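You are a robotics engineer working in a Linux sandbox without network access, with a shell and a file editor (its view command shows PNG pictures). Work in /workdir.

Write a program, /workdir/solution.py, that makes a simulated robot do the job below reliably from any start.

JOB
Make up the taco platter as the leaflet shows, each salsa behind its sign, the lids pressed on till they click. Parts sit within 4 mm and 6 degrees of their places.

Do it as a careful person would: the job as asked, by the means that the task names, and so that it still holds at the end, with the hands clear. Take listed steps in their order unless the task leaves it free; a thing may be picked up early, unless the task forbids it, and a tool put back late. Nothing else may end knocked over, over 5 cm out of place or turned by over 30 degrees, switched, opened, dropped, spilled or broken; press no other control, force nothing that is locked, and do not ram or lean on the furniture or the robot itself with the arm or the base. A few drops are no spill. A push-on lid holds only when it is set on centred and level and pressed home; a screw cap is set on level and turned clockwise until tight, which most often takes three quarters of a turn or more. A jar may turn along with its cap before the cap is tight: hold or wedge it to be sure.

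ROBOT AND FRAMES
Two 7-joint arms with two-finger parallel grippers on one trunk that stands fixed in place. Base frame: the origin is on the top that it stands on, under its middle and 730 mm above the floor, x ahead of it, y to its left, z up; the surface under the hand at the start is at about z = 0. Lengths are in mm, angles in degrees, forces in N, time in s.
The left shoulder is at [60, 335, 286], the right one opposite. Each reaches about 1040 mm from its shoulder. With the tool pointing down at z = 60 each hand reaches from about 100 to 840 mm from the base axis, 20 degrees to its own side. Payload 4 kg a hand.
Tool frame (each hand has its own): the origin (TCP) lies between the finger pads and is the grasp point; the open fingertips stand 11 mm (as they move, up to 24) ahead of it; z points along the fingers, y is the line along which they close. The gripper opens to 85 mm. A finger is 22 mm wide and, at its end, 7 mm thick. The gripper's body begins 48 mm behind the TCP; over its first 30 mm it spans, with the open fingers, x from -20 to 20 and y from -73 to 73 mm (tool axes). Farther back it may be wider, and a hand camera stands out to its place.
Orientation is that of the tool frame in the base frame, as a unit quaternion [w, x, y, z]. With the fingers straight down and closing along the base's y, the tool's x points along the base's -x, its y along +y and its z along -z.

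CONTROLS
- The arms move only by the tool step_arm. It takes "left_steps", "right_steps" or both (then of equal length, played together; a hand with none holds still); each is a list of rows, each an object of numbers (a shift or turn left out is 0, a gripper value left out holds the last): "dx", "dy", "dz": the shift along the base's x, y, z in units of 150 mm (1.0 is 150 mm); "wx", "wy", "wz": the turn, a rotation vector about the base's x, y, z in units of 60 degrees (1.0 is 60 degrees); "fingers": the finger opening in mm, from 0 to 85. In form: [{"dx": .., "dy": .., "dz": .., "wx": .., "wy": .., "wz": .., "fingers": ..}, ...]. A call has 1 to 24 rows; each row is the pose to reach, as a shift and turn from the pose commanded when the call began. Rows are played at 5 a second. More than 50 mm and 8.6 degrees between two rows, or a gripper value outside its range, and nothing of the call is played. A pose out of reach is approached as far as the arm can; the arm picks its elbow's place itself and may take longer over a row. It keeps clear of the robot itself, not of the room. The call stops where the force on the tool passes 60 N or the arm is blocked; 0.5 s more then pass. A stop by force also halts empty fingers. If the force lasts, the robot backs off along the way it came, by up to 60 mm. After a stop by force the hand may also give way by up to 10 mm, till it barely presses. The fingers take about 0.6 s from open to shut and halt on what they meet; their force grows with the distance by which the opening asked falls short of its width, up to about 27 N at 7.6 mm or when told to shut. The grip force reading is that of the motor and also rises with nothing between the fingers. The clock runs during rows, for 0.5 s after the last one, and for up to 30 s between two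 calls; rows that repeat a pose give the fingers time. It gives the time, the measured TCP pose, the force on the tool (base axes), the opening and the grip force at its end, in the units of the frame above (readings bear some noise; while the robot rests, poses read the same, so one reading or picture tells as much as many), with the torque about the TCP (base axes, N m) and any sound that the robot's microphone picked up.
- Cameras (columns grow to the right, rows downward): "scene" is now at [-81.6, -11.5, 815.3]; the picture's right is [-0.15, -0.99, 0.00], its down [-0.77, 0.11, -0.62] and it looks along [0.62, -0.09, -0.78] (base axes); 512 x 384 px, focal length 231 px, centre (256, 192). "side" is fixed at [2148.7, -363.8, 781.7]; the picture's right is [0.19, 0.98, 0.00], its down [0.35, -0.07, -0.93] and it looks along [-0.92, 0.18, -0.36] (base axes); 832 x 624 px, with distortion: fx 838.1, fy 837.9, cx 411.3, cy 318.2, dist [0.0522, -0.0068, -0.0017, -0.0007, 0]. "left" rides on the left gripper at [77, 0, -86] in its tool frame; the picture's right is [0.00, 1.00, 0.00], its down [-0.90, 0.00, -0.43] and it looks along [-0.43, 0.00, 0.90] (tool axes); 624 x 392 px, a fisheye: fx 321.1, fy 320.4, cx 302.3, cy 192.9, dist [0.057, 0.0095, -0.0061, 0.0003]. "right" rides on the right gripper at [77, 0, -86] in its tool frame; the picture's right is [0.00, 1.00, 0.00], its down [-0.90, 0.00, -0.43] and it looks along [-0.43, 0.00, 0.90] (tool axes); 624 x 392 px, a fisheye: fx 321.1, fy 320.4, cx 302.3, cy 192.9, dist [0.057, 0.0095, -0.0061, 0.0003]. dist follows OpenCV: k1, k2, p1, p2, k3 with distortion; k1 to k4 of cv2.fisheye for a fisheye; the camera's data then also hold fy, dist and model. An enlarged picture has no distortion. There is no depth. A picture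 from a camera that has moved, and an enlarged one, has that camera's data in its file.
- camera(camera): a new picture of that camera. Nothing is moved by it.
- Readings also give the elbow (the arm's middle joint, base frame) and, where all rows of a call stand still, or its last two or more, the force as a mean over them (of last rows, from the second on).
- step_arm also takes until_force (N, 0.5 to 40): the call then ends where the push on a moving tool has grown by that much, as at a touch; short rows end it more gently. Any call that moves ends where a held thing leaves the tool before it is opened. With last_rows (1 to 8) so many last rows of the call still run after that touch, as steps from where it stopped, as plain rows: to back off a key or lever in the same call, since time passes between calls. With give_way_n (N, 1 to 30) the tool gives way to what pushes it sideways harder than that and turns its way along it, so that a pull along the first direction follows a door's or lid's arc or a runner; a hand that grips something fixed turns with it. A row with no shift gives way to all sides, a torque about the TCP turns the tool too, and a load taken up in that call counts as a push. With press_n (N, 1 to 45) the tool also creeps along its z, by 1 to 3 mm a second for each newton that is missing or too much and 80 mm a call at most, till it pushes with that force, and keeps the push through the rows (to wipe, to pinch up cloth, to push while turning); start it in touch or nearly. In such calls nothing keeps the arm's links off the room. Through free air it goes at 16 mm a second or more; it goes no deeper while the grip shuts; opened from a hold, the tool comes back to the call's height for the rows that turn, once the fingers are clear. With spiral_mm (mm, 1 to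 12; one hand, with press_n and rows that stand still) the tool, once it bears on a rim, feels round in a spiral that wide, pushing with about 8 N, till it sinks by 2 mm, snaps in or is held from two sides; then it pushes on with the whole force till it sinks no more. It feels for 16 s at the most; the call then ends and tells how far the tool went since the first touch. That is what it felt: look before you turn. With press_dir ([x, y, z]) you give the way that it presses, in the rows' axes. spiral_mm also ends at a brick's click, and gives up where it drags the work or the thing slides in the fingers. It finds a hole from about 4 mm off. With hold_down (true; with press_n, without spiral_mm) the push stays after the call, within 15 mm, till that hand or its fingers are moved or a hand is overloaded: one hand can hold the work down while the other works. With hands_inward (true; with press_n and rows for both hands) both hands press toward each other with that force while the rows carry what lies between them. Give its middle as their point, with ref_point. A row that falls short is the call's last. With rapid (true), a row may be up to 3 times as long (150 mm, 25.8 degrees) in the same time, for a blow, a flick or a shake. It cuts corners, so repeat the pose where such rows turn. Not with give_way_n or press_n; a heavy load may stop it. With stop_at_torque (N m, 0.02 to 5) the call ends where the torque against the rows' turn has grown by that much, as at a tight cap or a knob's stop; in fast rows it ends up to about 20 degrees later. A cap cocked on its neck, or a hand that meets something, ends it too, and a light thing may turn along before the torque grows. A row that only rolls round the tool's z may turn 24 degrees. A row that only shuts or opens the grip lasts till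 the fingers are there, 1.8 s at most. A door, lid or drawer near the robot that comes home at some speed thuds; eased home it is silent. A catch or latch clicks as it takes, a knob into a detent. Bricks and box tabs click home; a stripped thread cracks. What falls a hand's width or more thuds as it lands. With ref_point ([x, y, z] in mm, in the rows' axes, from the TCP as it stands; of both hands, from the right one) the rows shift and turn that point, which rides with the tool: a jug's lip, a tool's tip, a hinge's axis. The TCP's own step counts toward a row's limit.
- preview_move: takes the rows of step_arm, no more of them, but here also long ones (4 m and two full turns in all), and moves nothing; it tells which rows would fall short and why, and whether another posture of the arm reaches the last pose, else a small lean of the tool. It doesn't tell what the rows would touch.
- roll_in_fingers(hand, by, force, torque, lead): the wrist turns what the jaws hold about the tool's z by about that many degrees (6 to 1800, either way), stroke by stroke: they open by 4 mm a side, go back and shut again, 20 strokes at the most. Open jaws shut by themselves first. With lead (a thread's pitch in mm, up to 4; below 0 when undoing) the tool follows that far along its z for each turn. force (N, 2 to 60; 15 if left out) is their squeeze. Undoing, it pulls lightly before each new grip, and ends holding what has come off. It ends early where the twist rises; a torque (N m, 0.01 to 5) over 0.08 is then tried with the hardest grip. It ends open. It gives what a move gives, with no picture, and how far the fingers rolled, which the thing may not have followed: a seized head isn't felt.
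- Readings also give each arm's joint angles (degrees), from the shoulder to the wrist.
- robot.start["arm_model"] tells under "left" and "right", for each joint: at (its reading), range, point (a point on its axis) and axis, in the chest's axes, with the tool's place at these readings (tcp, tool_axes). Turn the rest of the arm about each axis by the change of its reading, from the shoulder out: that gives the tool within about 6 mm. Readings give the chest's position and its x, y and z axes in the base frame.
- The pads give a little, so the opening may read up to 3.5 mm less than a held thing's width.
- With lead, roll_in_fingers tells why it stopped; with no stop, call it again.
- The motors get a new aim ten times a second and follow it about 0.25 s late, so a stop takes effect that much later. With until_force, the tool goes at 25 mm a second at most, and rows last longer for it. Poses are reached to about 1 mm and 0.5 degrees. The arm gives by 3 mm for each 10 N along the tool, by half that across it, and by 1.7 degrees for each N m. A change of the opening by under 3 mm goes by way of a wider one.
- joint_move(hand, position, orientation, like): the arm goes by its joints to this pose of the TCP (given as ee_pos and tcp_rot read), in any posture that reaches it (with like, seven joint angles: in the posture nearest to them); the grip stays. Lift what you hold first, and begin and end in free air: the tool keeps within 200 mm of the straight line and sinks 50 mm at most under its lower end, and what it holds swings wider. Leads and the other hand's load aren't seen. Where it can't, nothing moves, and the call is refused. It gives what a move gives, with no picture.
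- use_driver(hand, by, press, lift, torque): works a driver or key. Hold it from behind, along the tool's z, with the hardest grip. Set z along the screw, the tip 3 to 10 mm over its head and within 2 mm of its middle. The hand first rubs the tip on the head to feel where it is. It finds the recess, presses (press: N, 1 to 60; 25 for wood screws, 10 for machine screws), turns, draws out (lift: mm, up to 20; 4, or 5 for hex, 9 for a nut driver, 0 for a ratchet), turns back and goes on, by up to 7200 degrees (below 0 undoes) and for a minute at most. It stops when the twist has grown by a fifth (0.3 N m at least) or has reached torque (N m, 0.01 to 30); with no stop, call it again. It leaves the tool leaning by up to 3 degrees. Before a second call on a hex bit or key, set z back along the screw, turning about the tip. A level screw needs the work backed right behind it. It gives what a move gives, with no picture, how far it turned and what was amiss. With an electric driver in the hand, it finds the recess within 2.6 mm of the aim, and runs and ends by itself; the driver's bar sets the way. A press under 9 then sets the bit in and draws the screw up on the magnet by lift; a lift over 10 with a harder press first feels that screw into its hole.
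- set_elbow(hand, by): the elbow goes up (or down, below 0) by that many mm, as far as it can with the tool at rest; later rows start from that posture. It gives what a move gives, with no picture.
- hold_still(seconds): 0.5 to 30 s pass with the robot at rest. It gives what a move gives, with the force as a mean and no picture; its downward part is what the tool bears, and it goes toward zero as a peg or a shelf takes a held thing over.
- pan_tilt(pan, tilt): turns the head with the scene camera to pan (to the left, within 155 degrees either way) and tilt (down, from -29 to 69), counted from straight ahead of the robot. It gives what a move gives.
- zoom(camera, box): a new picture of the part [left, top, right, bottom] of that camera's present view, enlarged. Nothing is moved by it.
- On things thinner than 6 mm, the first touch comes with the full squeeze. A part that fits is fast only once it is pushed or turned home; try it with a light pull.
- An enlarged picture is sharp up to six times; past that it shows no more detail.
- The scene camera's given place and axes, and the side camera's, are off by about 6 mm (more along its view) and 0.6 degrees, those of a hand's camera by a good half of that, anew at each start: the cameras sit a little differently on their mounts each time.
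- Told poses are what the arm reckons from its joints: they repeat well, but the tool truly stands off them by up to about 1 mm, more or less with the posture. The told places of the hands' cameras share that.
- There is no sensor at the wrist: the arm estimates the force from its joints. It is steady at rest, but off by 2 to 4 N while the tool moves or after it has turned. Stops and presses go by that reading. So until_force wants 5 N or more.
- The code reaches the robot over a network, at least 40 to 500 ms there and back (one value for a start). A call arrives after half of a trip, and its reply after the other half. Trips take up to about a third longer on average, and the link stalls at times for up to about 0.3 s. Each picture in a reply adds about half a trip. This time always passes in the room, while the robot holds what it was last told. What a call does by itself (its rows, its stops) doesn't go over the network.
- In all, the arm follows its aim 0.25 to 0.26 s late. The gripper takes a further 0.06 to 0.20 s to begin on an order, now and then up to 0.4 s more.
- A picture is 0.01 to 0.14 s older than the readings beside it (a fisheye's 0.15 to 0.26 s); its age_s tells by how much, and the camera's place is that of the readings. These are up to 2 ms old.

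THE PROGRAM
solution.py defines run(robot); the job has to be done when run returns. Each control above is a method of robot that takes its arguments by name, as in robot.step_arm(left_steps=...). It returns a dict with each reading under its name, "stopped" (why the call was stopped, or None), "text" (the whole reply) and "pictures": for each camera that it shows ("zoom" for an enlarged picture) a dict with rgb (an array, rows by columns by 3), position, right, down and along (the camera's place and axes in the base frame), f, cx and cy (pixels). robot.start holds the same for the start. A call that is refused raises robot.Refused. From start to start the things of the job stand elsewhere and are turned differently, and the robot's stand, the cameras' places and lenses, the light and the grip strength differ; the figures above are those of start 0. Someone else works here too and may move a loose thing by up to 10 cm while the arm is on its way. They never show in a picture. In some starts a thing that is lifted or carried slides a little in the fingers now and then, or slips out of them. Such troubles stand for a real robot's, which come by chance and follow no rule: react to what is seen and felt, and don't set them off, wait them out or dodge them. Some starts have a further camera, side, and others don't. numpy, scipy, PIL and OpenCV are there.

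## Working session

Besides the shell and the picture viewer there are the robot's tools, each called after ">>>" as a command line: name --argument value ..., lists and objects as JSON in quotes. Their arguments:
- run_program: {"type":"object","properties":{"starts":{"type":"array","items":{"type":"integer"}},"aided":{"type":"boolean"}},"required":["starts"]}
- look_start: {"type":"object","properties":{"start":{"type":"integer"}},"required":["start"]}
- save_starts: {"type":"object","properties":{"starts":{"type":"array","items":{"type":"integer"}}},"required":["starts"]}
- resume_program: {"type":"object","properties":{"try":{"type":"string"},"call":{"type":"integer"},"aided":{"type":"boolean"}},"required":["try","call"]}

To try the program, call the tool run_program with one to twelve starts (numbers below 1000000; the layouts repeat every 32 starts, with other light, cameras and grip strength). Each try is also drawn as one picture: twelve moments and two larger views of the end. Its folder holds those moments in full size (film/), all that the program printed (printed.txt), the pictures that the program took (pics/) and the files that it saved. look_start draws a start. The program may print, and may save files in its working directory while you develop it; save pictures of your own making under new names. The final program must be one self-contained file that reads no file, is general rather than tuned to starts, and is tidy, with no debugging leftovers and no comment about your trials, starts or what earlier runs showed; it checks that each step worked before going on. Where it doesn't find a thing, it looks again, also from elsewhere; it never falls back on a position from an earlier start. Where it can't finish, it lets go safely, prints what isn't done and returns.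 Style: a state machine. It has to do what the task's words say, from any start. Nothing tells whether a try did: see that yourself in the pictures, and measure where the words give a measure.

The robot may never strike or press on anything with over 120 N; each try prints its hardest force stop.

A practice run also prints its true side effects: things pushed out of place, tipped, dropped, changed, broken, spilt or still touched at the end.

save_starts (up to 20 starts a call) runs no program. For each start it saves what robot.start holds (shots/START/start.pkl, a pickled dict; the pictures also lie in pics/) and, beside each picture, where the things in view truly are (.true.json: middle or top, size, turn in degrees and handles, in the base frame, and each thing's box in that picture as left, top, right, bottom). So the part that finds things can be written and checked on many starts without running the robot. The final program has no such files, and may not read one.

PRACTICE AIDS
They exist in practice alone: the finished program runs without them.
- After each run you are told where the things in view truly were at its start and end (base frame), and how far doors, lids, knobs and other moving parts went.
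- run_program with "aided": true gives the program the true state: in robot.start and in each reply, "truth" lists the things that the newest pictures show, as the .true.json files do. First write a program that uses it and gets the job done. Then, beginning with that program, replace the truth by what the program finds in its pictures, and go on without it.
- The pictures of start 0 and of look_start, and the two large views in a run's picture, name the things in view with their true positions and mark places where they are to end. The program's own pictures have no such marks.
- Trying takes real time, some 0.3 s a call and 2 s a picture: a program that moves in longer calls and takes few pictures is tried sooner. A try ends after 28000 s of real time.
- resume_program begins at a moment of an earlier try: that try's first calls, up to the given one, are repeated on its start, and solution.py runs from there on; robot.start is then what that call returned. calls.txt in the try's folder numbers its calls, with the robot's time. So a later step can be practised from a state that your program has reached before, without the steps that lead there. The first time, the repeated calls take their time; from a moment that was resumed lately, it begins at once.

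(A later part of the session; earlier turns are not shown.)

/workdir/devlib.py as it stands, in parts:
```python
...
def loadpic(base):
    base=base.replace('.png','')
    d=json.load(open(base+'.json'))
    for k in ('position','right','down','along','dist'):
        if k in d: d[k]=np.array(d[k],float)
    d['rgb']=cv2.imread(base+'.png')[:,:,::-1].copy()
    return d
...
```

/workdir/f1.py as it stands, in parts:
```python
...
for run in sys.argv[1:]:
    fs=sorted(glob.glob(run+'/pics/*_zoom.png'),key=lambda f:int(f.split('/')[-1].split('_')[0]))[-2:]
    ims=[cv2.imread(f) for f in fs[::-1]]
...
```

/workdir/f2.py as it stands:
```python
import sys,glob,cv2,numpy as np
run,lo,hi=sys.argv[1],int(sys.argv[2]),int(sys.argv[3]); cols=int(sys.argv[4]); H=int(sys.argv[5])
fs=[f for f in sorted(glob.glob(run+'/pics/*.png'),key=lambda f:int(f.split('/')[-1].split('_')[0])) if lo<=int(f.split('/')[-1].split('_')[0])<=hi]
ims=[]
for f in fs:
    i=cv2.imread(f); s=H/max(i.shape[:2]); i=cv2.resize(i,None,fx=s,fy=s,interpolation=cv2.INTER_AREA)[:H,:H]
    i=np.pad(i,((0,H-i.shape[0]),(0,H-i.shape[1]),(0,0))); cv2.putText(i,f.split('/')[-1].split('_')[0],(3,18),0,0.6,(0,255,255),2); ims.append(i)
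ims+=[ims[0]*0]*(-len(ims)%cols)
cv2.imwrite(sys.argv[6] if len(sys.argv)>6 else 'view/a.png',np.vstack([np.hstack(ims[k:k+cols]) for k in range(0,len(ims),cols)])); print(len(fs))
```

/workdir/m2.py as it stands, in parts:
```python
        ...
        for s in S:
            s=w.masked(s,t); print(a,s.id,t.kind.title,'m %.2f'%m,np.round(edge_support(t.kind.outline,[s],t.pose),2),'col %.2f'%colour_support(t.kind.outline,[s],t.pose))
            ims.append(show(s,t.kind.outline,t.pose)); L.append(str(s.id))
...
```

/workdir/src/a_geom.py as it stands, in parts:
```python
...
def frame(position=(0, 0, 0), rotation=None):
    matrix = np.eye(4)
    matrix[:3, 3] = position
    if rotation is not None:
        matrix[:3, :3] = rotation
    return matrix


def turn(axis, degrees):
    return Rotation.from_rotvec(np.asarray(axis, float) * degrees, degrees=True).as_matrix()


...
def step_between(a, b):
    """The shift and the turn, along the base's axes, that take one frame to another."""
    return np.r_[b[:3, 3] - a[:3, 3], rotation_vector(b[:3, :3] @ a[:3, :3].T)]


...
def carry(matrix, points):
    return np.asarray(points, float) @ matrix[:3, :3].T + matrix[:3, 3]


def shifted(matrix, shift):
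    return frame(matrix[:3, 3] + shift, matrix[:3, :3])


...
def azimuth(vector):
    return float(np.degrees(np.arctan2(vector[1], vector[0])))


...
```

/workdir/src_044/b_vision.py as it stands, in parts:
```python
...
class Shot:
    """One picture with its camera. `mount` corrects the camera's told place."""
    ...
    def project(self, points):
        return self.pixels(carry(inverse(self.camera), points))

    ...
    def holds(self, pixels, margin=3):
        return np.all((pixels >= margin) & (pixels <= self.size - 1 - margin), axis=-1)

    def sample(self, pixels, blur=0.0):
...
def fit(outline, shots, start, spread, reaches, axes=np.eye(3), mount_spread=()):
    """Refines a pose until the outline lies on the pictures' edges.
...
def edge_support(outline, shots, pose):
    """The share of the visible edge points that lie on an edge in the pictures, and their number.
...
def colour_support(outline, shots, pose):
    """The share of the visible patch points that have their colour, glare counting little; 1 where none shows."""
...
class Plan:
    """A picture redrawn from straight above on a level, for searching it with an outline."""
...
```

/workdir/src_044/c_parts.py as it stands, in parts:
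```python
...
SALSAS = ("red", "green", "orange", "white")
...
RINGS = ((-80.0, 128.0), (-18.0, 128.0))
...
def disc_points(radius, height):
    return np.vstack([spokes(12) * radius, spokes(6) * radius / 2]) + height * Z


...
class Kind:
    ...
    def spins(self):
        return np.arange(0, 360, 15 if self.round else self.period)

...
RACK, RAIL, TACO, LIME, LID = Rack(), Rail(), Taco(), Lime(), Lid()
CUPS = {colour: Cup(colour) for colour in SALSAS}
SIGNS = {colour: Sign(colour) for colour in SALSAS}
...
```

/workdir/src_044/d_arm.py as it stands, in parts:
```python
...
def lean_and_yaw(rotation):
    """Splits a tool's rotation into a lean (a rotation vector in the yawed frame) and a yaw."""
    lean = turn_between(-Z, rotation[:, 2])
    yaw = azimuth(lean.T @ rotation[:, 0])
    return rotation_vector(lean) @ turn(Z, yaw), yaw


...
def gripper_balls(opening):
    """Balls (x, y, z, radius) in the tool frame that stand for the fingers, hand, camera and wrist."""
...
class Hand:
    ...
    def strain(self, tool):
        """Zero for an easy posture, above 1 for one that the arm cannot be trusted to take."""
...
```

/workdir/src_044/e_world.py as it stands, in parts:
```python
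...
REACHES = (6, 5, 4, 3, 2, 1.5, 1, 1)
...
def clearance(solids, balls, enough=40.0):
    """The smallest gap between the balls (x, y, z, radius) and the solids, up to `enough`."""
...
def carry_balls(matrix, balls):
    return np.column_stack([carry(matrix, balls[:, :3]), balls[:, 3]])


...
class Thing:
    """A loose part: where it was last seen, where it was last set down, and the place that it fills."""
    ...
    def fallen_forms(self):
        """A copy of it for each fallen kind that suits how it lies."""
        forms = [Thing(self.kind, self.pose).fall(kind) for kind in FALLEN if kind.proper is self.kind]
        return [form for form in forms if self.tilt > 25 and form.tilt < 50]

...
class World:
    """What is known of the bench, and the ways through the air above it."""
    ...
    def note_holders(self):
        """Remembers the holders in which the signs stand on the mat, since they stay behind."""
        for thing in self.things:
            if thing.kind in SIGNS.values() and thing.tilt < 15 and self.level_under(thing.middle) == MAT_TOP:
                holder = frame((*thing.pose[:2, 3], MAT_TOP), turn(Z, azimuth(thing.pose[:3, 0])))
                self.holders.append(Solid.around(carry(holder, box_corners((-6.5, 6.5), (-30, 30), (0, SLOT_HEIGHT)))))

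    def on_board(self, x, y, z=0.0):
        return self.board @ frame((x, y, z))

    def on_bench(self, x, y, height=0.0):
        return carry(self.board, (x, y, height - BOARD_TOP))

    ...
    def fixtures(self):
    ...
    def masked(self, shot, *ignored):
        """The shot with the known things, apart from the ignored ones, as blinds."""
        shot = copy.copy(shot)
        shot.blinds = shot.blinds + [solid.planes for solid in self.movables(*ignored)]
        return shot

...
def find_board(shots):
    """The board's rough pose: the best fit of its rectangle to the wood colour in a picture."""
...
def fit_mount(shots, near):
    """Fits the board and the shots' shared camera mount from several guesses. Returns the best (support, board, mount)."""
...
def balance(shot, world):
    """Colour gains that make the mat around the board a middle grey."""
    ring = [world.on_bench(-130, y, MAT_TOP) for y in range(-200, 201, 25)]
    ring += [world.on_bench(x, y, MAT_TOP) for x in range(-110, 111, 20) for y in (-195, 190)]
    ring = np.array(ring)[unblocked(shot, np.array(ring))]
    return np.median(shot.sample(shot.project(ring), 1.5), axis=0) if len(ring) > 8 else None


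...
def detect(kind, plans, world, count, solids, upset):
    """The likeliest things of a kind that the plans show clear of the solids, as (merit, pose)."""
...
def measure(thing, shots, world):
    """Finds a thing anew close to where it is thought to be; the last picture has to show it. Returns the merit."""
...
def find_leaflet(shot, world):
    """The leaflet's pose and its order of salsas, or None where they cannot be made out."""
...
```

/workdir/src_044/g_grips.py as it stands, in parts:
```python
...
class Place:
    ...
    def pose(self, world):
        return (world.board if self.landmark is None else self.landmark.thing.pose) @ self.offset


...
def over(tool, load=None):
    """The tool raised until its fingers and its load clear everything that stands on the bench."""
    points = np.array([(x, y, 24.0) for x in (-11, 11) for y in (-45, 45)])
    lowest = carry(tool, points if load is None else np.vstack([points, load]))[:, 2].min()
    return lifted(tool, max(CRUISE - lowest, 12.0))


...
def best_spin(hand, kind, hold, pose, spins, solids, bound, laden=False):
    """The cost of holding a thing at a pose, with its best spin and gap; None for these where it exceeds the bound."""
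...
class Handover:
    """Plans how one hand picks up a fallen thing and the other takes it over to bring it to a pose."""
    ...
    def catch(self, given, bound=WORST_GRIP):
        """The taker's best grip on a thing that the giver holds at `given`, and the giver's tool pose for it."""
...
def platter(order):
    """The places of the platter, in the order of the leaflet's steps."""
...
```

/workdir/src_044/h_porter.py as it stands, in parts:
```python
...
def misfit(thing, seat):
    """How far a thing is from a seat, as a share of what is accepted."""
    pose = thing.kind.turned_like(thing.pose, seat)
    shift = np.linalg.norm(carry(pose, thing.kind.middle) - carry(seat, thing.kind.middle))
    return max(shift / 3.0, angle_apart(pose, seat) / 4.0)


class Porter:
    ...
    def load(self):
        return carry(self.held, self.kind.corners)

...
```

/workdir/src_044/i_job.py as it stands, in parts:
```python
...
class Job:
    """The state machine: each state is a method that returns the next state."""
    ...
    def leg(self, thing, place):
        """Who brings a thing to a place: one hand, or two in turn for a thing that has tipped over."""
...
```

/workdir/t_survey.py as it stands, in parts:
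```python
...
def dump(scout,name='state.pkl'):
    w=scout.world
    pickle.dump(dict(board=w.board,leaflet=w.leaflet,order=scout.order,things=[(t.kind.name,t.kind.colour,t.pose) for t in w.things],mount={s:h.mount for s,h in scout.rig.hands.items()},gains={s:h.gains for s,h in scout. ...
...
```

View /workdir/view/a.png

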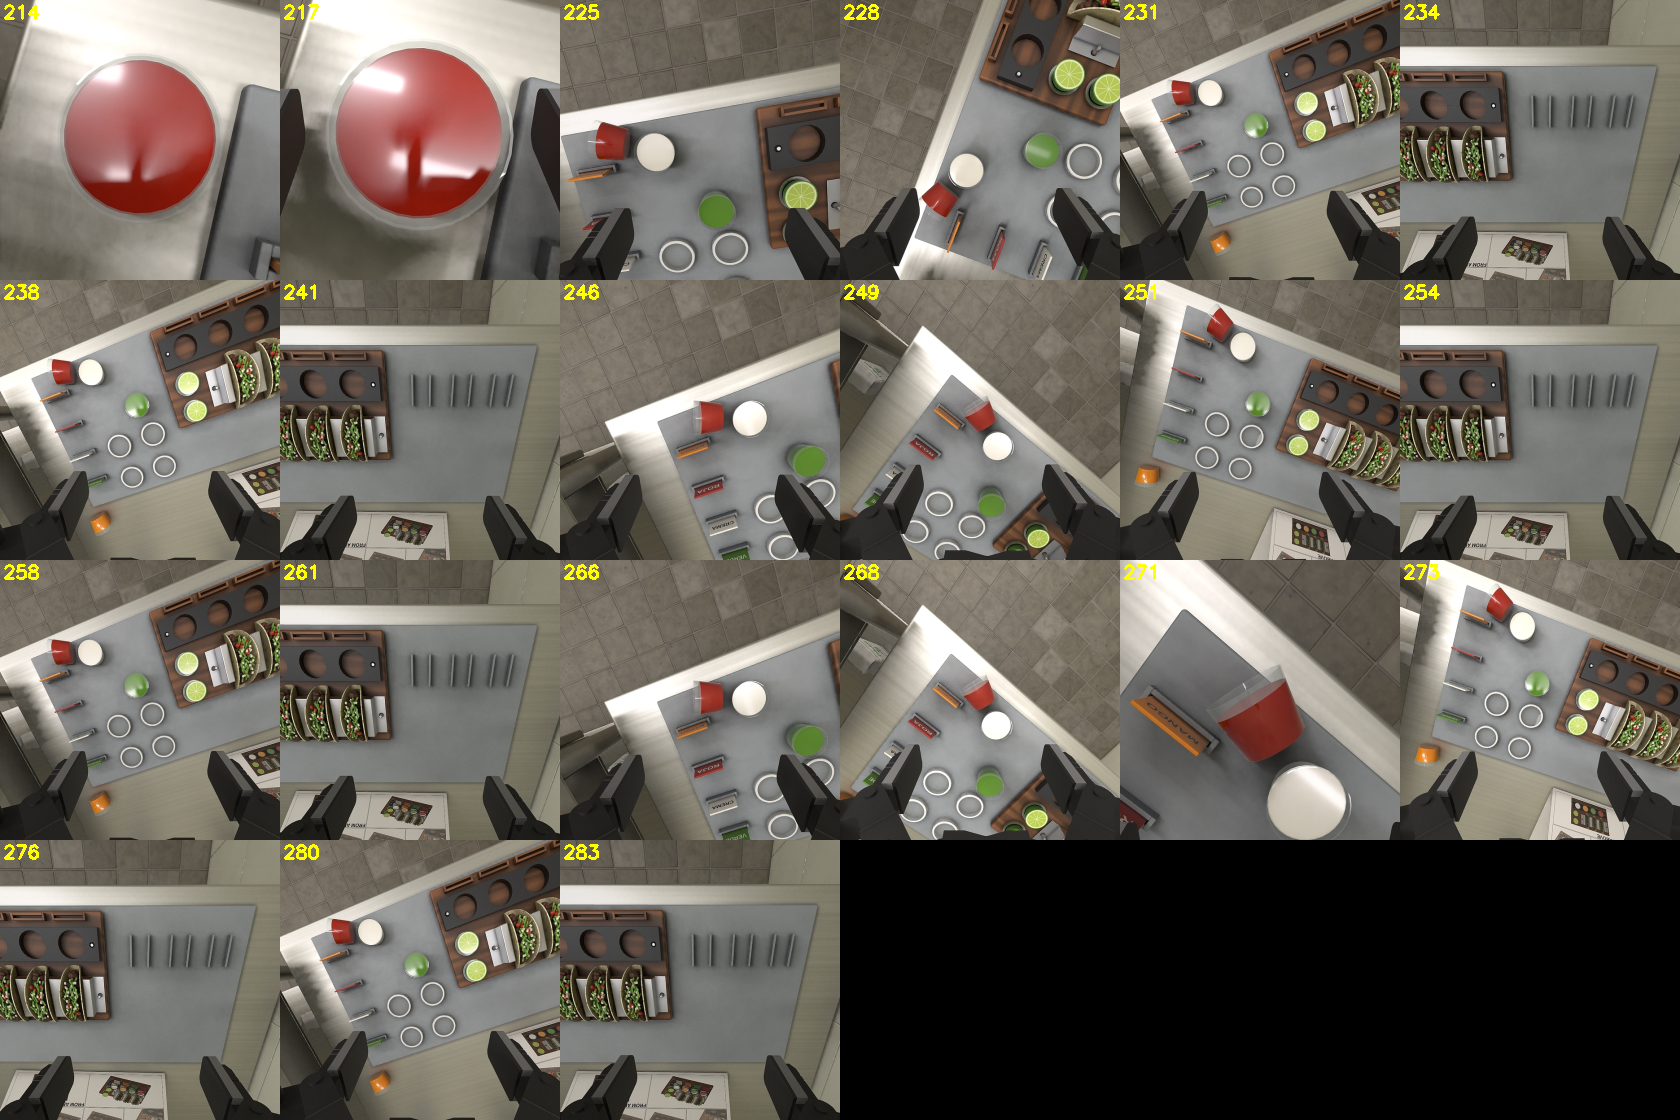

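View /workdir/view/b.png

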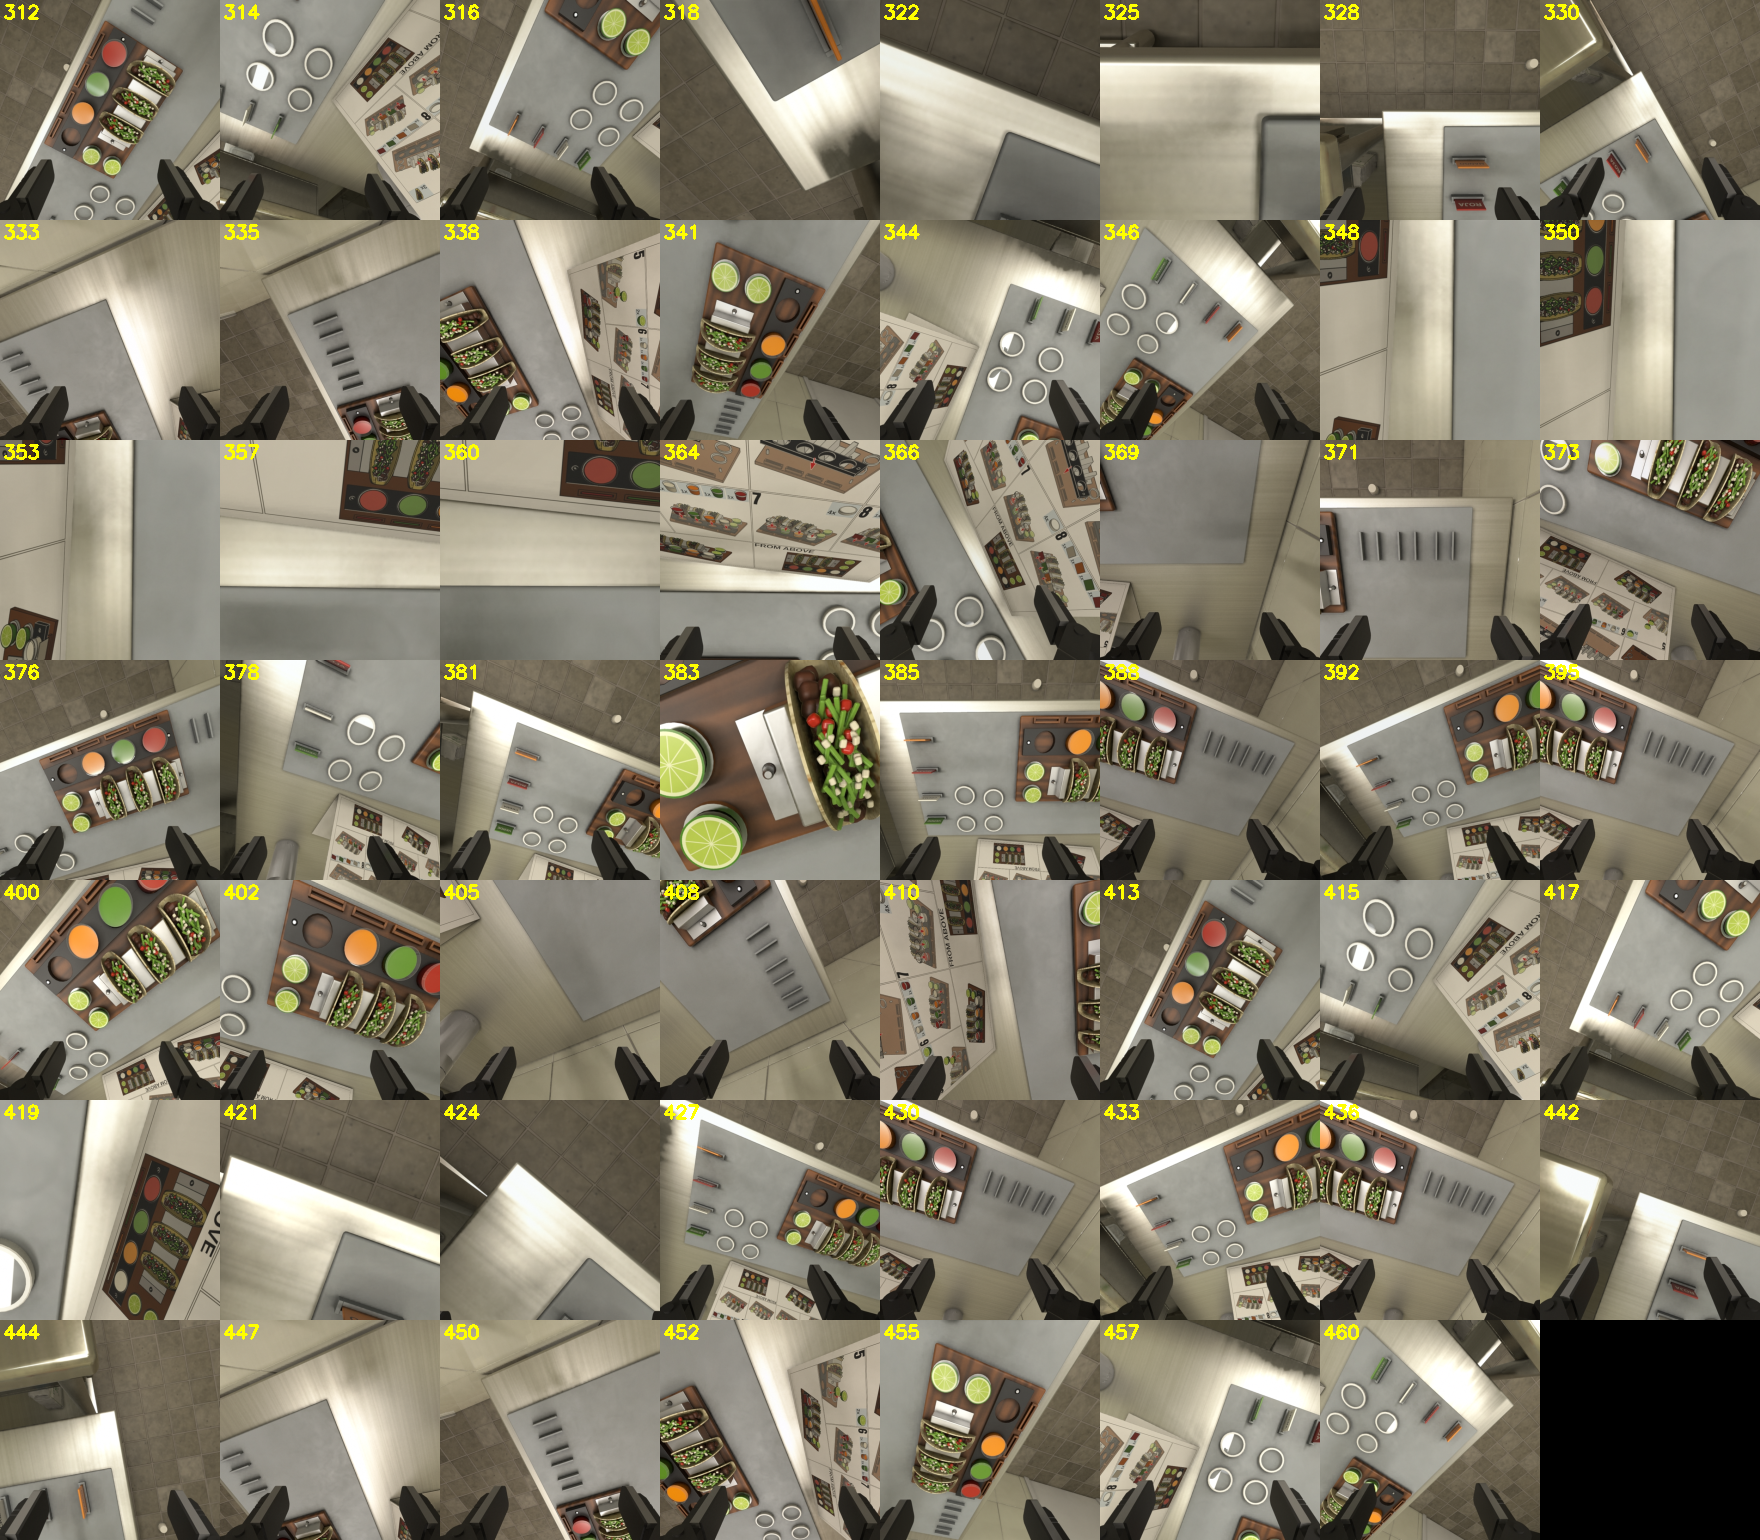

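```bash
cd /workdir && python f2.py runs/045_start183 560 700 10 180 view/a.png; cat > r1.py <<'EOF'
from lk import *
import time
def job190(start=190):
    st=pickle.load(open('shots/%d/start.pkl'%(start%32),'rb'))
    class R:
        start=st
        class Refused(Exception): pass
    j=Job(R); w=j.scout.world=World(frame((665,-125,28)))
    j.places=platter(SALSAS)
    w.leaflet=frame(w.on_bench(-300,0,3),turn(Y,-30))
    for p in j.places[:7]:
        t=Thing(p.kind,p.pose(w)); w.things.append(t); p.thing=t; t.place=p
    for c,(x,y,z) in dict(green=(642,122,12),white=(739,191,12),orange=(381,327,0)).items(): w.things.append(Thing(CUPS[c],frame((x,y,z))))
    for c,x in dict(red=650,green=500,orange=724,white=575).items(): w.things.append(Thing(SIGNS[c],frame((x,290,12))))
    for x,y in itertools.product((476,565),(110,198)): w.things.append(Thing(LID,frame((x,y,12))))
    w.note_holders(); j.place=j.places[7]
    return j,w
if __name__=='__main__':
    j,w=job190()
    s=Shot(loadpic('runs/045_start190/pics/271_zoom.png'))
    f=detect(CUPS['red'],[Plan(s,np.array([763,250,12.]),70,12.)],w,1,[],True)
    t=Thing(CUPS['red'],f[0][1]); print(f[0][0],t.middle,t.tilt,azimuth(t.pose[:3,2]))
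    t.pose=shifted(t.pose,np.array([763,250,36])-t.middle); w.things.append(t); pickle.dump(t.pose,open('cup190.pkl','wb'))
    fallen=t.fallen_forms()[0]; print(fallen.tilt)
    for name,ign in [('all',[]),('no white',[x for x in w.things if x.kind is CUPS['white']]),('no sign',[x for x in w.things if x.kind is SIGNS['orange']]),('none',list(w.things))]:
        solids=w.solids(t,*ign) if name!='none' else w.fixtures()
        for h in j.hands:
            print(name,h.side,[(round(c,1),k) for base,hold in holds(fallen.kind,fallen.kind.grip_at) for c,k in [best_spin(h,fallen.kind,hold,fallen.pose,fallen.kind.spins(),solids,60)] if k][:6])
    h=j.hands[0]
    for base,hold in holds(fallen.kind,fallen.kind.grip_at):
        tool=fallen.pose@hold; b=carry_balls(tool,gripper_balls(48+7))
        print(round(base,1),lean_and_yaw(tool[:3,:3]),'strain %.2f %.2f'%(h.strain(tool),h.strain(over(tool))),'room %.1f'%clearance(w.solids(t),b),'hold %.1f'%clearance(w.holders,b),[round(clearance(x.solids(),b),1) for x in w.things if x.kind in(SIGNS['orange'],CUPS['white'])])
EOF
python r1.py
```

```text
49
0.48137545794731923 [769.22 250.02  33.05] 82.99892046030635 70.75885900867382
7.001083471675361
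all left [(np.float64(7.5), (np.float64(0.0), 9.0)), (np.float64(7.6), (np.float64(0.0), 9.0)), (np.float64(7.2), (np.float64(0.0), 9.0)), (np.float64(8.1), (np.float64(0.0), 6.0)), (np.float64(8.0), (np.float64(0.0), 6.0)), (np.float64(7.3), (np.float64(0.0), 9.0))]
all right []
no white left [(np.float64(7.5), (np.float64(0.0), 9.0)), (np.float64(7.6), (np.float64(0.0), 9.0)), (np.float64(7.2), (np.float64(0.0), 9.0)), (np.float64(8.1), (np.float64(0.0), 6.0)), (np.float64(8.0), (np.float64(0.0), 6.0)), (np.float64(7.3), (np.float64(0.0), 9.0))]
no white right []
no sign left [(np.float64(7.5), (np.float64(0.0), 9.0)), (np.float64(7.6), (np.float64(0.0), 9.0)), (np.float64(7.2), (np.float64(0.0), 9.0)), (np.float64(6.2), (np.float64(0.0), 9.0)), (np.float64(6.1), (np.float64(0.0), 9.0)), (np.float64(7.3), (np.float64(0.0), 9.0))]
no sign right []
none left [(np.float64(5.6), (np.float64(0.0), 9.0)), (np.float64(5.7), (np.float64(0.0), 9.0)), (np.float64(5.4), (np.float64(0.0), 9.0)), (np.float64(6.0), (np.float64(0.0), 9.0)), (np.float64(5.9), (np.float64(0.0), 9.0)), (np.float64(5.5), (np.float64(0.0), 9.0))]
none right []
0.0 (array([-0.01, -7.  ,  0.  ]), 70.75840403242557) strain 0.72 0.92 room 1.8 hold 1.8 [16.8, 5.2]
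0.0 (array([0.01, 7.  , 0.  ]), -109.24159596757443) strain 0.72 0.92 room 1.8 hold 1.8 [16.8, 5.2]
0.4 (array([ -0.01, -12.  ,   0.  ]), 70.75872841827864) strain 0.64 0.90 room 3.7 hold 3.7 [15.5, 5.6]
0.4 (array([0.01, 2.  , 0.  ]), -109.24191862528379) strain 0.83 0.95 room 2.4 hold 2.4 [17.7, 3.5]
0.6 (array([-0.01, -2.  ,  0.  ]), 70.75808137471623) strain 0.83 0.95 room 2.4 hold 2.4 [17.7, 3.5]
0.6 (array([ 0.01, 12.  ,  0.  ]), -109.24127158172138) strain 0.64 0.90 room 3.7 hold 3.7 [15.5, 5.6]
1.5 (array([ -0.01, -17.  ,   0.  ]), 70.75905579531003) strain 0.58 0.82 room 5.1 hold 5.6 [14.3, 5.1]
1.5 (array([ 0.01, -3.  ,  0.  ]), -109.24224079130468) strain 0.92 0.98 room 1.8 hold 3.3 [18.9, 1.8]
1.9 (array([-0.01,  3.  ,  0.  ]), 70.75775920869535) strain 0.92 0.98 room 1.8 hold 3.3 [18.9, 1.8]
1.9 (array([ 0.01, 17.  ,  0.  ]), -109.24094420468998) strain 0.58 0.82 room 5.1 hold 5.6 [14.3, 5.1]
3.4 (array([ -0.01, -22.  ,   0.  ]), 70.75938747306415) strain 0.53 0.75 room 4.8 hold 7.4 [13.1, 4.8]
3.4 (array([ 0.01, -8.  ,  0.  ]), -109.24256369456906) strain 0.95 1.04 room 0.1 hold 4.2 [19.6, 0.1]
4.0 (array([-0.01,  8.  ,  0.  ]), 70.75743630543094) strain 0.95 1.04 room 0.1 hold 4.2 [19.6, 0.1]
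4.0 (array([ 0.01, 22.  ,  0.  ]), -109.24061252693585) strain 0.53 0.75 room 4.8 hold 7.4 [13.1, 4.8]
6.0 (array([ -0.01, -27.  ,   0.  ]), 70.7597248290781) strain 0.51 0.71 room 4.7 hold 8.1 [11.9, 4.7]
6.0 (array([  0.01, -13.  ,   0.  ]), -109.2428885752959) strain 0.99 1.20 room -1.7 hold 5.0 [19.0, -1.7]
6.8 (array([-0.01, 13.  ,  0.  ]), 70.75711142470409) strain 0.99 1.20 room -1.7 hold 5.0 [19.0, -1.7]
6.8 (array([ 0.01, 27.  ,  0.  ]), -109.24027517092193) strain 0.51 0.71 room 4.7 hold 8.1 [11.9, 4.7]
```

View /workdir/view/a.png

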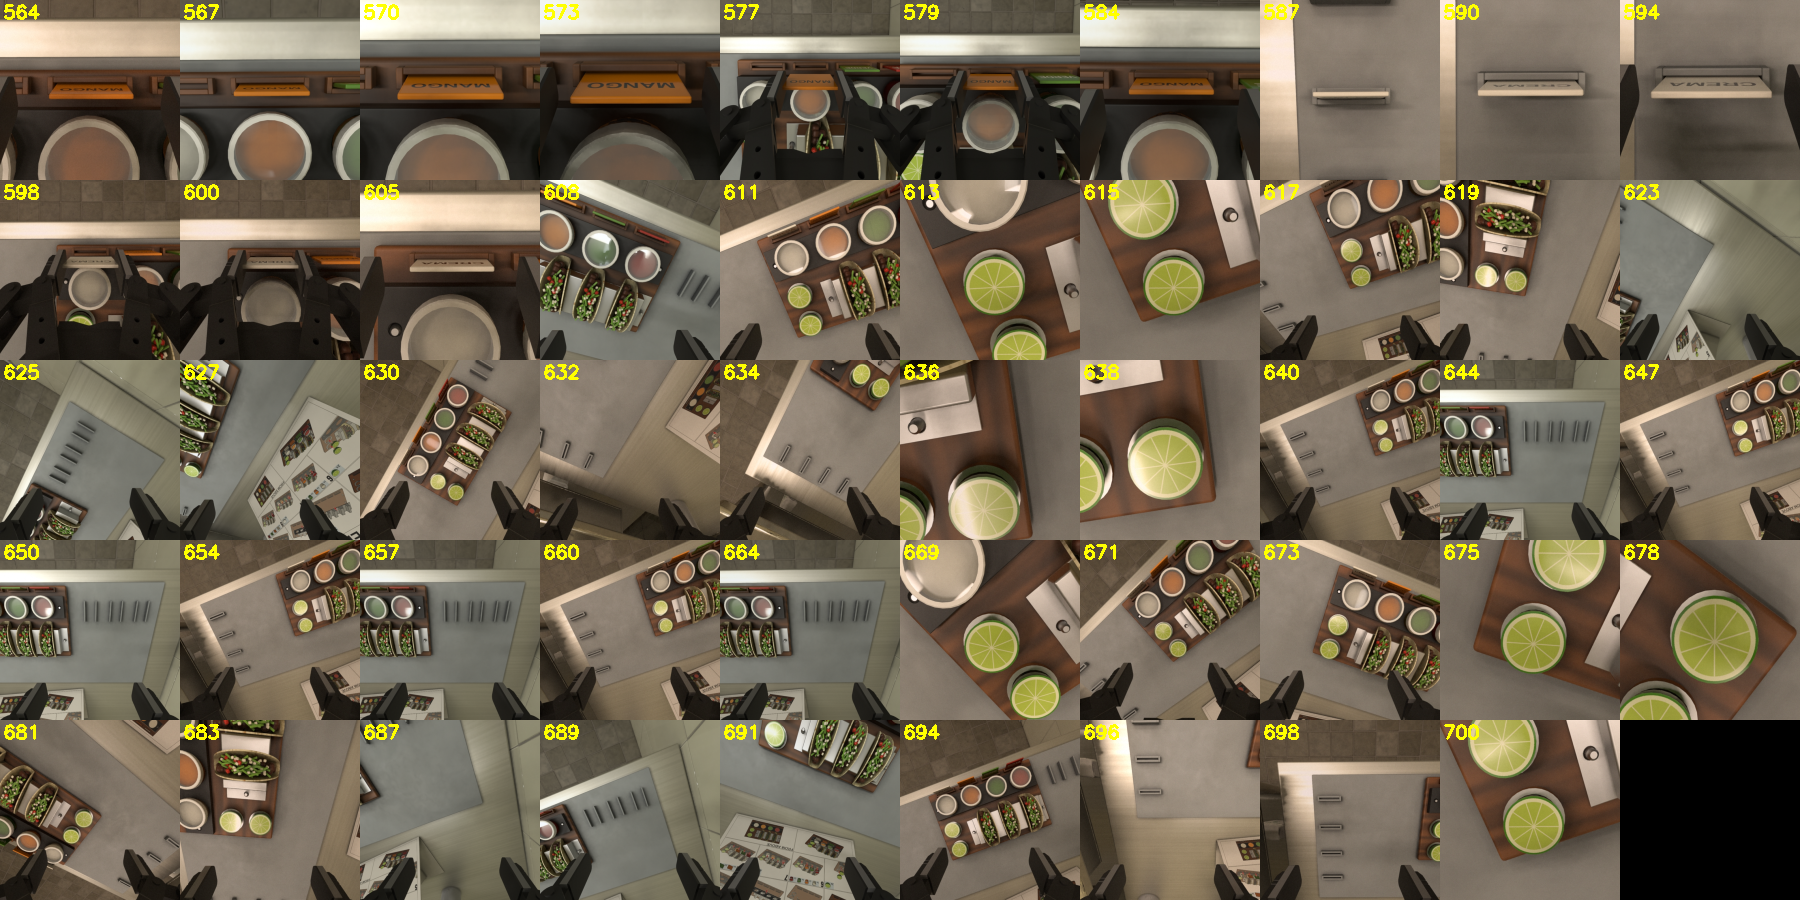

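```bash
cd /workdir && cat > r2.py <<'EOF'
from r1 import *
j,w=job190()
t=Thing(CUPS['red'],pickle.load(open('cup190.pkl','rb'))); w.things.append(t)
target=j.place.pose(w)
for dx in (0,6,12):
    t2=Thing(t.kind,shifted(t.pose,(dx,0,-dx/2))); w.things[-1]=t2
    t0=time.time(); p=j.leg(t2,j.place); print(dx,p,p and p.grip.cost,time.time()-t0)
    f=t2.fallen_forms()[0]
    H=Handover(w,j.hands[0],j.hands[1],f.kind,target,w.solids(t2)); print(len(H.puts),[(round(c,1),round(lean_and_yaw(h[:3,:3])[0][1])) for c,h,_ in H.puts][:30])
    print([ (round(lean_and_yaw(hold[:3,:3])[0][1]),H.catch(hold)[0] and round(H.catch(hold)[0].cost,1)) for b,hold in holds(f.kind,f.kind.grip_at)])
    print([round(c,1) for base,hold in holds(f.kind,f.kind.grip_at) for c,k in [best_spin(j.hands[0],f.kind,hold,f.pose,f.kind.spins(),w.solids(t2),60)]])
w.things.pop()
for n in (225,228,246,249,271):
    s=Shot(loadpic('runs/045_start190/pics/%d_zoom.png'%n))
    f=detect(CUPS['red'],[Plan(s,np.array([763,250,12.]),70,12.)],w,1,[],True)
    for m,p in f[:2]: t=Thing(CUPS['red'],p); print(n,round(m,2),t.middle,round(t.tilt),round(azimuth(t.pose[:3,2])))
EOF
cat > r3.py <<'EOF'
from lk import *
def zooms(run): return sorted(glob.glob(run+'/pics/*_zoom.png'),key=lambda f:int(f.split('/')[-1].split('_')[0]))
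def cal(run,h,w):
    mount=np.eye(4); shots=[Shot(loadpic(f),mount) for f in zooms(run)[4*h:4*h+4]]
    g=[balance(s,w) for s in shots]; gains=128/np.median([x for x in g if x is not None],axis=0)
    sup,b,m=fit_mount(shots,w.board); print('cal',h,sup,step_between(w.board,b),m[:3,3],gains,g)
    return m,gains,b
if __name__=='__main__':
    run='runs/045_start183'; w=World(frame((665,-125,28)))
    m,g,b=cal(run,0,w); w.board=frame(b[:3,3],b[:3,:3])
    for n in (611,613,615,636,669,675,700):
        s=Shot(loadpic(run+'/pics/%d_zoom.png'%n),m,g)
        for x,y in RINGS:
            seat=w.on_board(x,y); t=Thing(LIME,seat); t.seat=seat
            p=fit(LIME.outline,[s],seat,LIME.sway,REACHES)
            px=s.project(carry(p,disc_points(14,24))); rgb=s.sample(px,1.0)
            hsv=cv2.cvtColor(np.float32(rgb).reshape(1,-1,3)/255,cv2.COLOR_RGB2HSV)[0]
            try: r=measure(t,[s],w); r=(round(r,2),round(misfit(t,seat),2))
            except Setback: r=None
            print(n,step_between(seat,p),edge_support(LIME.outline,[s],p),'col %.2f'%colour_support(LIME.outline,[s],p),np.median(hsv,0),r)
EOF
python r2.py > o2.txt 2>&1 & python r3.py; wait; cat o2.txt
```

```text
cal 0 0.9283153937277474 [ 0.4   0.22 -0.   -0.01 -0.   -0.02] [ 1.15 -1.12 -5.55] [0.95 1.05 1.17] [array([141.18, 129.24, 114.46], dtype=float32), array([138.42, 126.21, 112.79], dtype=float32), array([130.95, 118.49, 105.19], dtype=float32), array([105.71,  96.32,  85.01], dtype=float32)]
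611 [-0.37  0.83  0.02 -0.05 -0.04 -0.01] (0.897884483960976, 133) col 1.00 [69.62  0.55  0.69] (0.55, np.float64(0.31))
611 [-0.19  0.37  0.05  0.08 -0.34 -0.  ] (0.9678788797621927, 131) col 1.00 [69.58  0.51  0.69] (0.62, np.float64(0.15))
613 [-0.52  0.57 -0.02 -0.03  0.49 -0.  ] (0.8699701498070741, 83) col 1.00 [69.29  0.56  0.71] (0.52, np.float64(0.24))
613 [-0.05  0.06 -0.17 -0.14 -0.19  0.  ] (0.9814148395864943, 131) col 1.00 [69.4   0.59  0.66] (0.63, np.float64(0.07))
615 [-0.53  0.69 -0.06 -0.22 -0.18  0.  ] (0.9798126876412118, 131) col 1.00 [69.24  0.6   0.63] (0.63, np.float64(0.31))
615 [-0.29  0.16 -0.06 -0.41 -0.21  0.  ] (0.980871477372179, 88) col 0.76 [70.23  0.38  0.73] (0.63, np.float64(0.14))
636 [-0.56  0.66  0.04 -0.17 -0.03 -0.02] (0.8140946741011543, 124) col 0.50 [69.89  0.21  0.76] (0.19, np.float64(0.31))
636 [-0.08  0.19  0.   -0.42 -0.66  0.  ] (0.8367724296047228, 40) col 1.00 [69.86  0.5   0.67] (0.49, 0.2)
669 [-0.57  0.37  0.02  0.    0.09 -0.03] (0.9086913617172214, 133) col 1.00 [69.51  0.57  0.72] (0.56, np.float64(0.22))
669 [-0.34 -0.02 -0.07  0.06  0.09  0.  ] (0.9853113456728442, 131) col 1.00 [69.32  0.59  0.64] (0.64, np.float64(0.11))
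675 [-0.16  0.86 -0.2  -0.22 -0.39  0.  ] (0.9853992066845502, 131) col 1.00 [69.44  0.6   0.6 ] (0.64, np.float64(0.32))
675 [-0.19  0.46 -0.08 -0.07  0.23  0.  ] (0.9723783898267496, 72) col 0.74 [70.34  0.35  0.74] (0.62, np.float64(0.17))
700 [-0.12  0.6  -0.25 -0.5  -0.59  0.  ] (0.9753324909206679, 129) col 1.00 [69.34  0.6   0.64] (0.63, np.float64(0.26))
700 [-0.27 -0.15 -0.15 -1.29  0.18  0.  ] (0.9806895490745576, 86) col 0.80 [70.14  0.38  0.74] (0.63, 0.33)
0 <geofit.Giver object at 0x7fd2df281160> 10.144019380142879 2.906658411026001
19 [(np.float64(0.1), -5), (np.float64(0.4), -11), (np.float64(0.7), 0), (np.float64(0.9), -16), (np.float64(1.0), 5), (np.float64(1.4), 11), (np.float64(1.5), -21), (np.float64(2.1), 16), (np.float64(2.3), -27), (np.float64(2.9), 21), (np.float64(3.4), -32), (np.float64(3.9), 27), (np.float64(4.6), -37), (np.float64(5.1), 32), (np.float64(5.9), -43), (np.float64(6.5), 37), (np.float64(7.5), -48), (np.float64(8.1), 43), (np.float64(9.9), 48)]
[(0, np.float64(2.0)), (0, np.float64(2.3)), (-5, np.float64(1.4)), (-5, np.float64(2.5)), (5, np.float64(2.3)), (5, np.float64(1.6)), (-10, np.float64(0.9)), (-10, np.float64(2.8)), (10, np.float64(3.9)), (10, np.float64(1.1)), (-15, np.float64(0.6)), (-15, np.float64(3.3)), (15, np.float64(4.4)), (15, np.float64(0.8)), (-20, np.float64(0.6)), (-20, np.float64(6.0)), (20, np.float64(5.9)), (20, np.float64(0.8))]
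[np.float64(7.5), np.float64(7.6), np.float64(7.2), np.float64(8.1), np.float64(8.0), np.float64(7.3), np.float64(4.7), np.float64(11.5), np.float64(11.4), np.float64(4.8), np.float64(4.3), 60, 60, np.float64(4.3), np.float64(4.0), 60, 60, np.float64(4.0)]
6 <geofit.Giver object at 0x7fd2df2782d0> 10.938791373122239 2.4513001441955566
19 [(np.float64(0.1), -5), (np.float64(0.4), -11), (np.float64(0.7), 0), (np.float64(0.9), -16), (np.float64(1.0), 5), (np.float64(1.4), 11), (np.float64(1.5), -21), (np.float64(2.1), 16), (np.float64(2.3), -27), (np.float64(2.9), 21), (np.float64(3.4), -32), (np.float64(3.9), 27), (np.float64(4.6), -37), (np.float64(5.1), 32), (np.float64(5.9), -43), (np.float64(6.5), 37), (np.float64(7.5), -48), (np.float64(8.1), 43), (np.float64(9.9), 48)]
[(0, np.float64(2.0)), (0, np.float64(2.3)), (-5, np.float64(1.4)), (-5, np.float64(2.5)), (5, np.float64(2.3)), (5, np.float64(1.6)), (-10, np.float64(0.9)), (-10, np.float64(2.8)), (10, np.float64(3.9)), (10, np.float64(1.1)), (-15, np.float64(0.6)), (-15, np.float64(3.3)), (15, np.float64(4.4)), (15, np.float64(0.8)), (-20, np.float64(0.6)), (-20, np.float64(6.0)), (20, np.float64(5.9)), (20, np.float64(0.8))]
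[np.float64(8.2), np.float64(8.3), np.float64(6.2), np.float64(8.4), np.float64(8.3), np.float64(6.2), np.float64(5.7), 60, 60, np.float64(5.7), np.float64(5.6), 60, 60, np.float64(5.6), np.float64(5.2), 60, 60, np.float64(5.2)]
12 <geofit.Giver object at 0x7fd2df278410> 10.93079252772058 1.6471502780914307
19 [(np.float64(0.1), -5), (np.float64(0.4), -11), (np.float64(0.7), 0), (np.float64(0.9), -16), (np.float64(1.0), 5), (np.float64(1.4), 11), (np.float64(1.5), -21), (np.float64(2.1), 16), (np.float64(2.3), -27), (np.float64(2.9), 21), (np.float64(3.4), -32), (np.float64(3.9), 27), (np.float64(4.6), -37), (np.float64(5.1), 32), (np.float64(5.9), -43), (np.float64(6.5), 37), (np.float64(7.5), -48), (np.float64(8.1), 43), (np.float64(9.9), 48)]
[(0, np.float64(2.0)), (0, np.float64(2.3)), (-5, np.float64(1.4)), (-5, np.float64(2.5)), (5, np.float64(2.3)), (5, np.float64(1.6)), (-10, np.float64(0.9)), (-10, np.float64(2.8)), (10, np.float64(3.9)), (10, np.float64(1.1)), (-15, np.float64(0.6)), (-15, np.float64(3.3)), (15, np.float64(4.4)), (15, np.float64(0.8)), (-20, np.float64(0.6)), (-20, np.float64(6.0)), (20, np.float64(5.9)), (20, np.float64(0.8))]
[np.float64(7.1), np.float64(7.2), np.float64(6.2), 60, 60, np.float64(6.2), np.float64(6.0), 60, 60, np.float64(6.1), np.float64(6.0), 60, 60, np.float64(6.0), np.float64(6.0), 60, 60, np.float64(6.0)]
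225 0.07 [768.3  249.57  41.78] 64 70
228 0.31 [759.49 244.35  38.6 ] 84 71
228 0.14 [761.84 249.12  39.4 ] 69 72
246 0.41 [766.2  245.59  31.04] 83 71
249 0.46 [769.41 249.44  30.04] 83 71
249 0.07 [774.07 250.34  40.46] 45 -150
271 0.48 [769.22 250.02  33.05] 83 71
```

```bash
cd /workdir; cat > r4.py <<'EOF'
from r3 import *
run='runs/045_start183'
b0=find_board([Shot(loadpic(run+'/pics/000_scene.png'))]); print(b0[:3,3],azimuth(b0[:3,0]))
w=World(b0); m,g,b=cal(run,0,w); print(b[:3,3],azimuth(b[:3,0])); w.board=frame(b[:3,3],b[:3,:3])
m2,g2,b2=cal(run,1,w)
P=platter(SALSAS)
for p in P:
    t=Thing(p.kind,p.pose(w)); t.seat=t.pose; w.things.append(t); p.thing=t
for n in (611,613,615,636,638,669,675,700):
    s=Shot(loadpic(run+'/pics/%d_zoom.png'%n),m,g)
    for p in P[5:7]:
        t=p.thing; seat=t.pose=t.seat=p.pose(w); ms=w.masked(s,t)
        q=fit(LIME.outline,[ms],seat,LIME.sway,REACHES)
        hsv=cv2.cvtColor(np.float32(s.sample(s.project(carry(q,disc_points(14,24))),1.0)).reshape(1,-1,3)/255,cv2.COLOR_RGB2HSV)[0]
        try: r=measure(t,[s],w); r=(round(r,2),round(misfit(t,seat),2))
        except Setback: r=None
        print(n,np.round(edge_support(LIME.outline,[ms],q),2),'col %.2f'%colour_support(LIME.outline,[ms],q),np.median(hsv,0),r); t.pose=seat
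EOF
cat > r5.py <<'EOF'
from r1 import *
from r3 import cal
run='runs/045_start190'
j,w=job190(); m,g,b=cal(run,0,w)
white=[x for x in w.things if x.kind is CUPS['white']][0]; white.pose=frame((740,198,12))
lf=find_leaflet(Shot(loadpic(sorted(glob.glob(run+'/pics/*_right.png'))[1])),w); print('leaflet',lf and lf[0][:3,3])
if lf: w.leaflet=lf[0]
for n in (225,246,249,271):
    s=Shot(loadpic(run+'/pics/%d_zoom.png'%n),m,g)
    f=detect(CUPS['red'],[Plan(s,np.array([763,250,12.]),70,12.)],w,1,w.solids(),True)
    for mm,p in f[:1]:
        t=Thing(CUPS['red'],p); w.things.append(t); fl=t.fallen_forms()[0]
        print(n,round(mm,2),t.middle,round(t.tilt),round(azimuth(t.pose[:3,2])),j.leg(t,j.place),[round(float(c),1) for base,hold in holds(fl.kind,fl.kind.grip_at) for c,k in [best_spin(j.hands[0],fl.kind,hold,fl.pose,fl.kind.spins(),w.solids(t),60)]])
        w.things.pop()
EOF
timeout 100 python r5.py > o2.txt 2>&1 & timeout 100 python r4.py; wait; cat o2.txt
```

```text
[ 660. -140.   28.] 0.0
cal 0 0.9282813834222158 [ 5.39 15.21 -0.   -0.01 -0.   -0.02] [ 1.15 -1.12 -5.55] [0.98 1.19 1.35] [array([130.86, 101.54,  89.36], dtype=float32), array([133.01, 114.66, 101.17], dtype=float32), array([129.39, 114.37, 100.89], dtype=float32), array([105.88,  96.3 ,  84.85], dtype=float32)]
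[ 665.39 -124.79   28.  ] -0.024802295656460277
cal 1 0.8845532706005551 [-0.42  0.07  0.01  0.02  0.01  0.2 ] [ 0.45 -2.64  3.98] [1.1  1.1  1.17] [array([130.36, 130.55, 122.53], dtype=float32), array([110.12, 110.46, 103.18], dtype=float32), array([122.37, 122.72, 114.9 ], dtype=float32), array([102.96, 101.83,  93.92], dtype=float32)]
611 [  0.97 131.  ] col 0.00 [79.07  0.51  0.78] (0.07, 44.51)
611 [  0.9 133. ] col 0.00 [78.43  0.54  0.79] (0.08, 43.46)
613 [  0.98 131.  ] col 0.06 [78.07  0.59  0.75] (0.16, 43.67)
613 [ 0.88 83.  ] col 0.00 [78.21  0.56  0.81] (0.49, np.float64(20.44))
615 [ 0.98 88.  ] col 0.00 [83.63  0.37  0.83] (0.12, 44.27)
615 [  0.98 131.  ] col 0.11 [77.61  0.6   0.71] (0.09, 44.12)
636 [ 0.85 40.  ] col 0.00 [79.99  0.49  0.76] None
636 [  0.83 124.  ] col 0.00 [93.01  0.21  0.87] (0.04, 44.25)
638 [ 0.9 51. ] col 0.00 [80.25  0.49  0.85] (0.43, np.float64(20.89))
638 [  0.89 131.  ] col 0.00 [86.3   0.31  0.9 ] (0.08, 44.27)
669 [  0.99 131.  ] col 0.11 [77.89  0.59  0.73] (0.1, 43.76)
669 [  0.91 133.  ] col 0.00 [78.11  0.57  0.81] (0.49, np.float64(20.44))
675 [ 0.98 72.  ] col 0.00 [84.28  0.35  0.83] (0.49, np.float64(20.93))
675 [  0.99 131.  ] col 0.11 [77.64  0.6   0.68] (0.16, 44.45)
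700 [ 0.98 86.  ] col 0.00 [83.69  0.37  0.84] (0.49, np.float64(20.92))
700 [  0.98 129.  ] col 0.11 [77.56  0.6   0.72] (0.09, 44.23)
cal 0 0.9317630965885855 [ 0.5  -0.78 -0.01 -0.01 -0.   -0.31] [-3.08  3.42 -0.9 ] [0.93 0.92 0.92] [array([144.33, 145.28, 144.5 ], dtype=float32), array([137.98, 139.34, 139.71], dtype=float32), array([136.8 , 138.  , 138.07], dtype=float32), array([126.01, 127.26, 126.11], dtype=float32)]
leaflet [ 386.82 -225.59    3.21]
225 0.36 [764.74 251.79  32.05] 84 71 <geofit.Giver object at 0x7fd94ee7d160> [12.5, 12.6, 7.3, 16.2, 16.1, 7.4, 7.7, 60.0, 60.0, 7.8, 7.6, 60.0, 60.0, 7.6, 7.1, 60.0, 60.0, 7.1]
246 0.34 [763.54 248.13  28.65] 89 71 <geofit.Giver object at 0x7fd94ee5c550> [7.0, 7.1, 4.7, 13.2, 13.1, 4.8, 5.0, 15.8, 15.6, 5.1, 5.6, 20.7, 20.5, 5.6, 3.2, 60.0, 60.0, 3.2]
249 0.45 [764.6  250.49  30.21] 83 70 <geofit.Giver object at 0x7fd94ee5c550> [16.3, 16.5, 12.0, 12.6, 12.5, 12.0, 6.7, 60.0, 60.0, 6.7, 6.3, 60.0, 60.0, 6.3, 5.9, 60.0, 60.0, 5.9]
271 0.47 [764.48 250.9   34.65] 83 70 <geofit.Giver object at 0x7fd94ee64d60> [60.0, 60.0, 60.0, 60.0, 60.0, 60.0, 7.3, 60.0, 60.0, 7.3, 7.3, 60.0, 60.0, 7.4, 7.3, 60.0, 60.0, 7.3]
```

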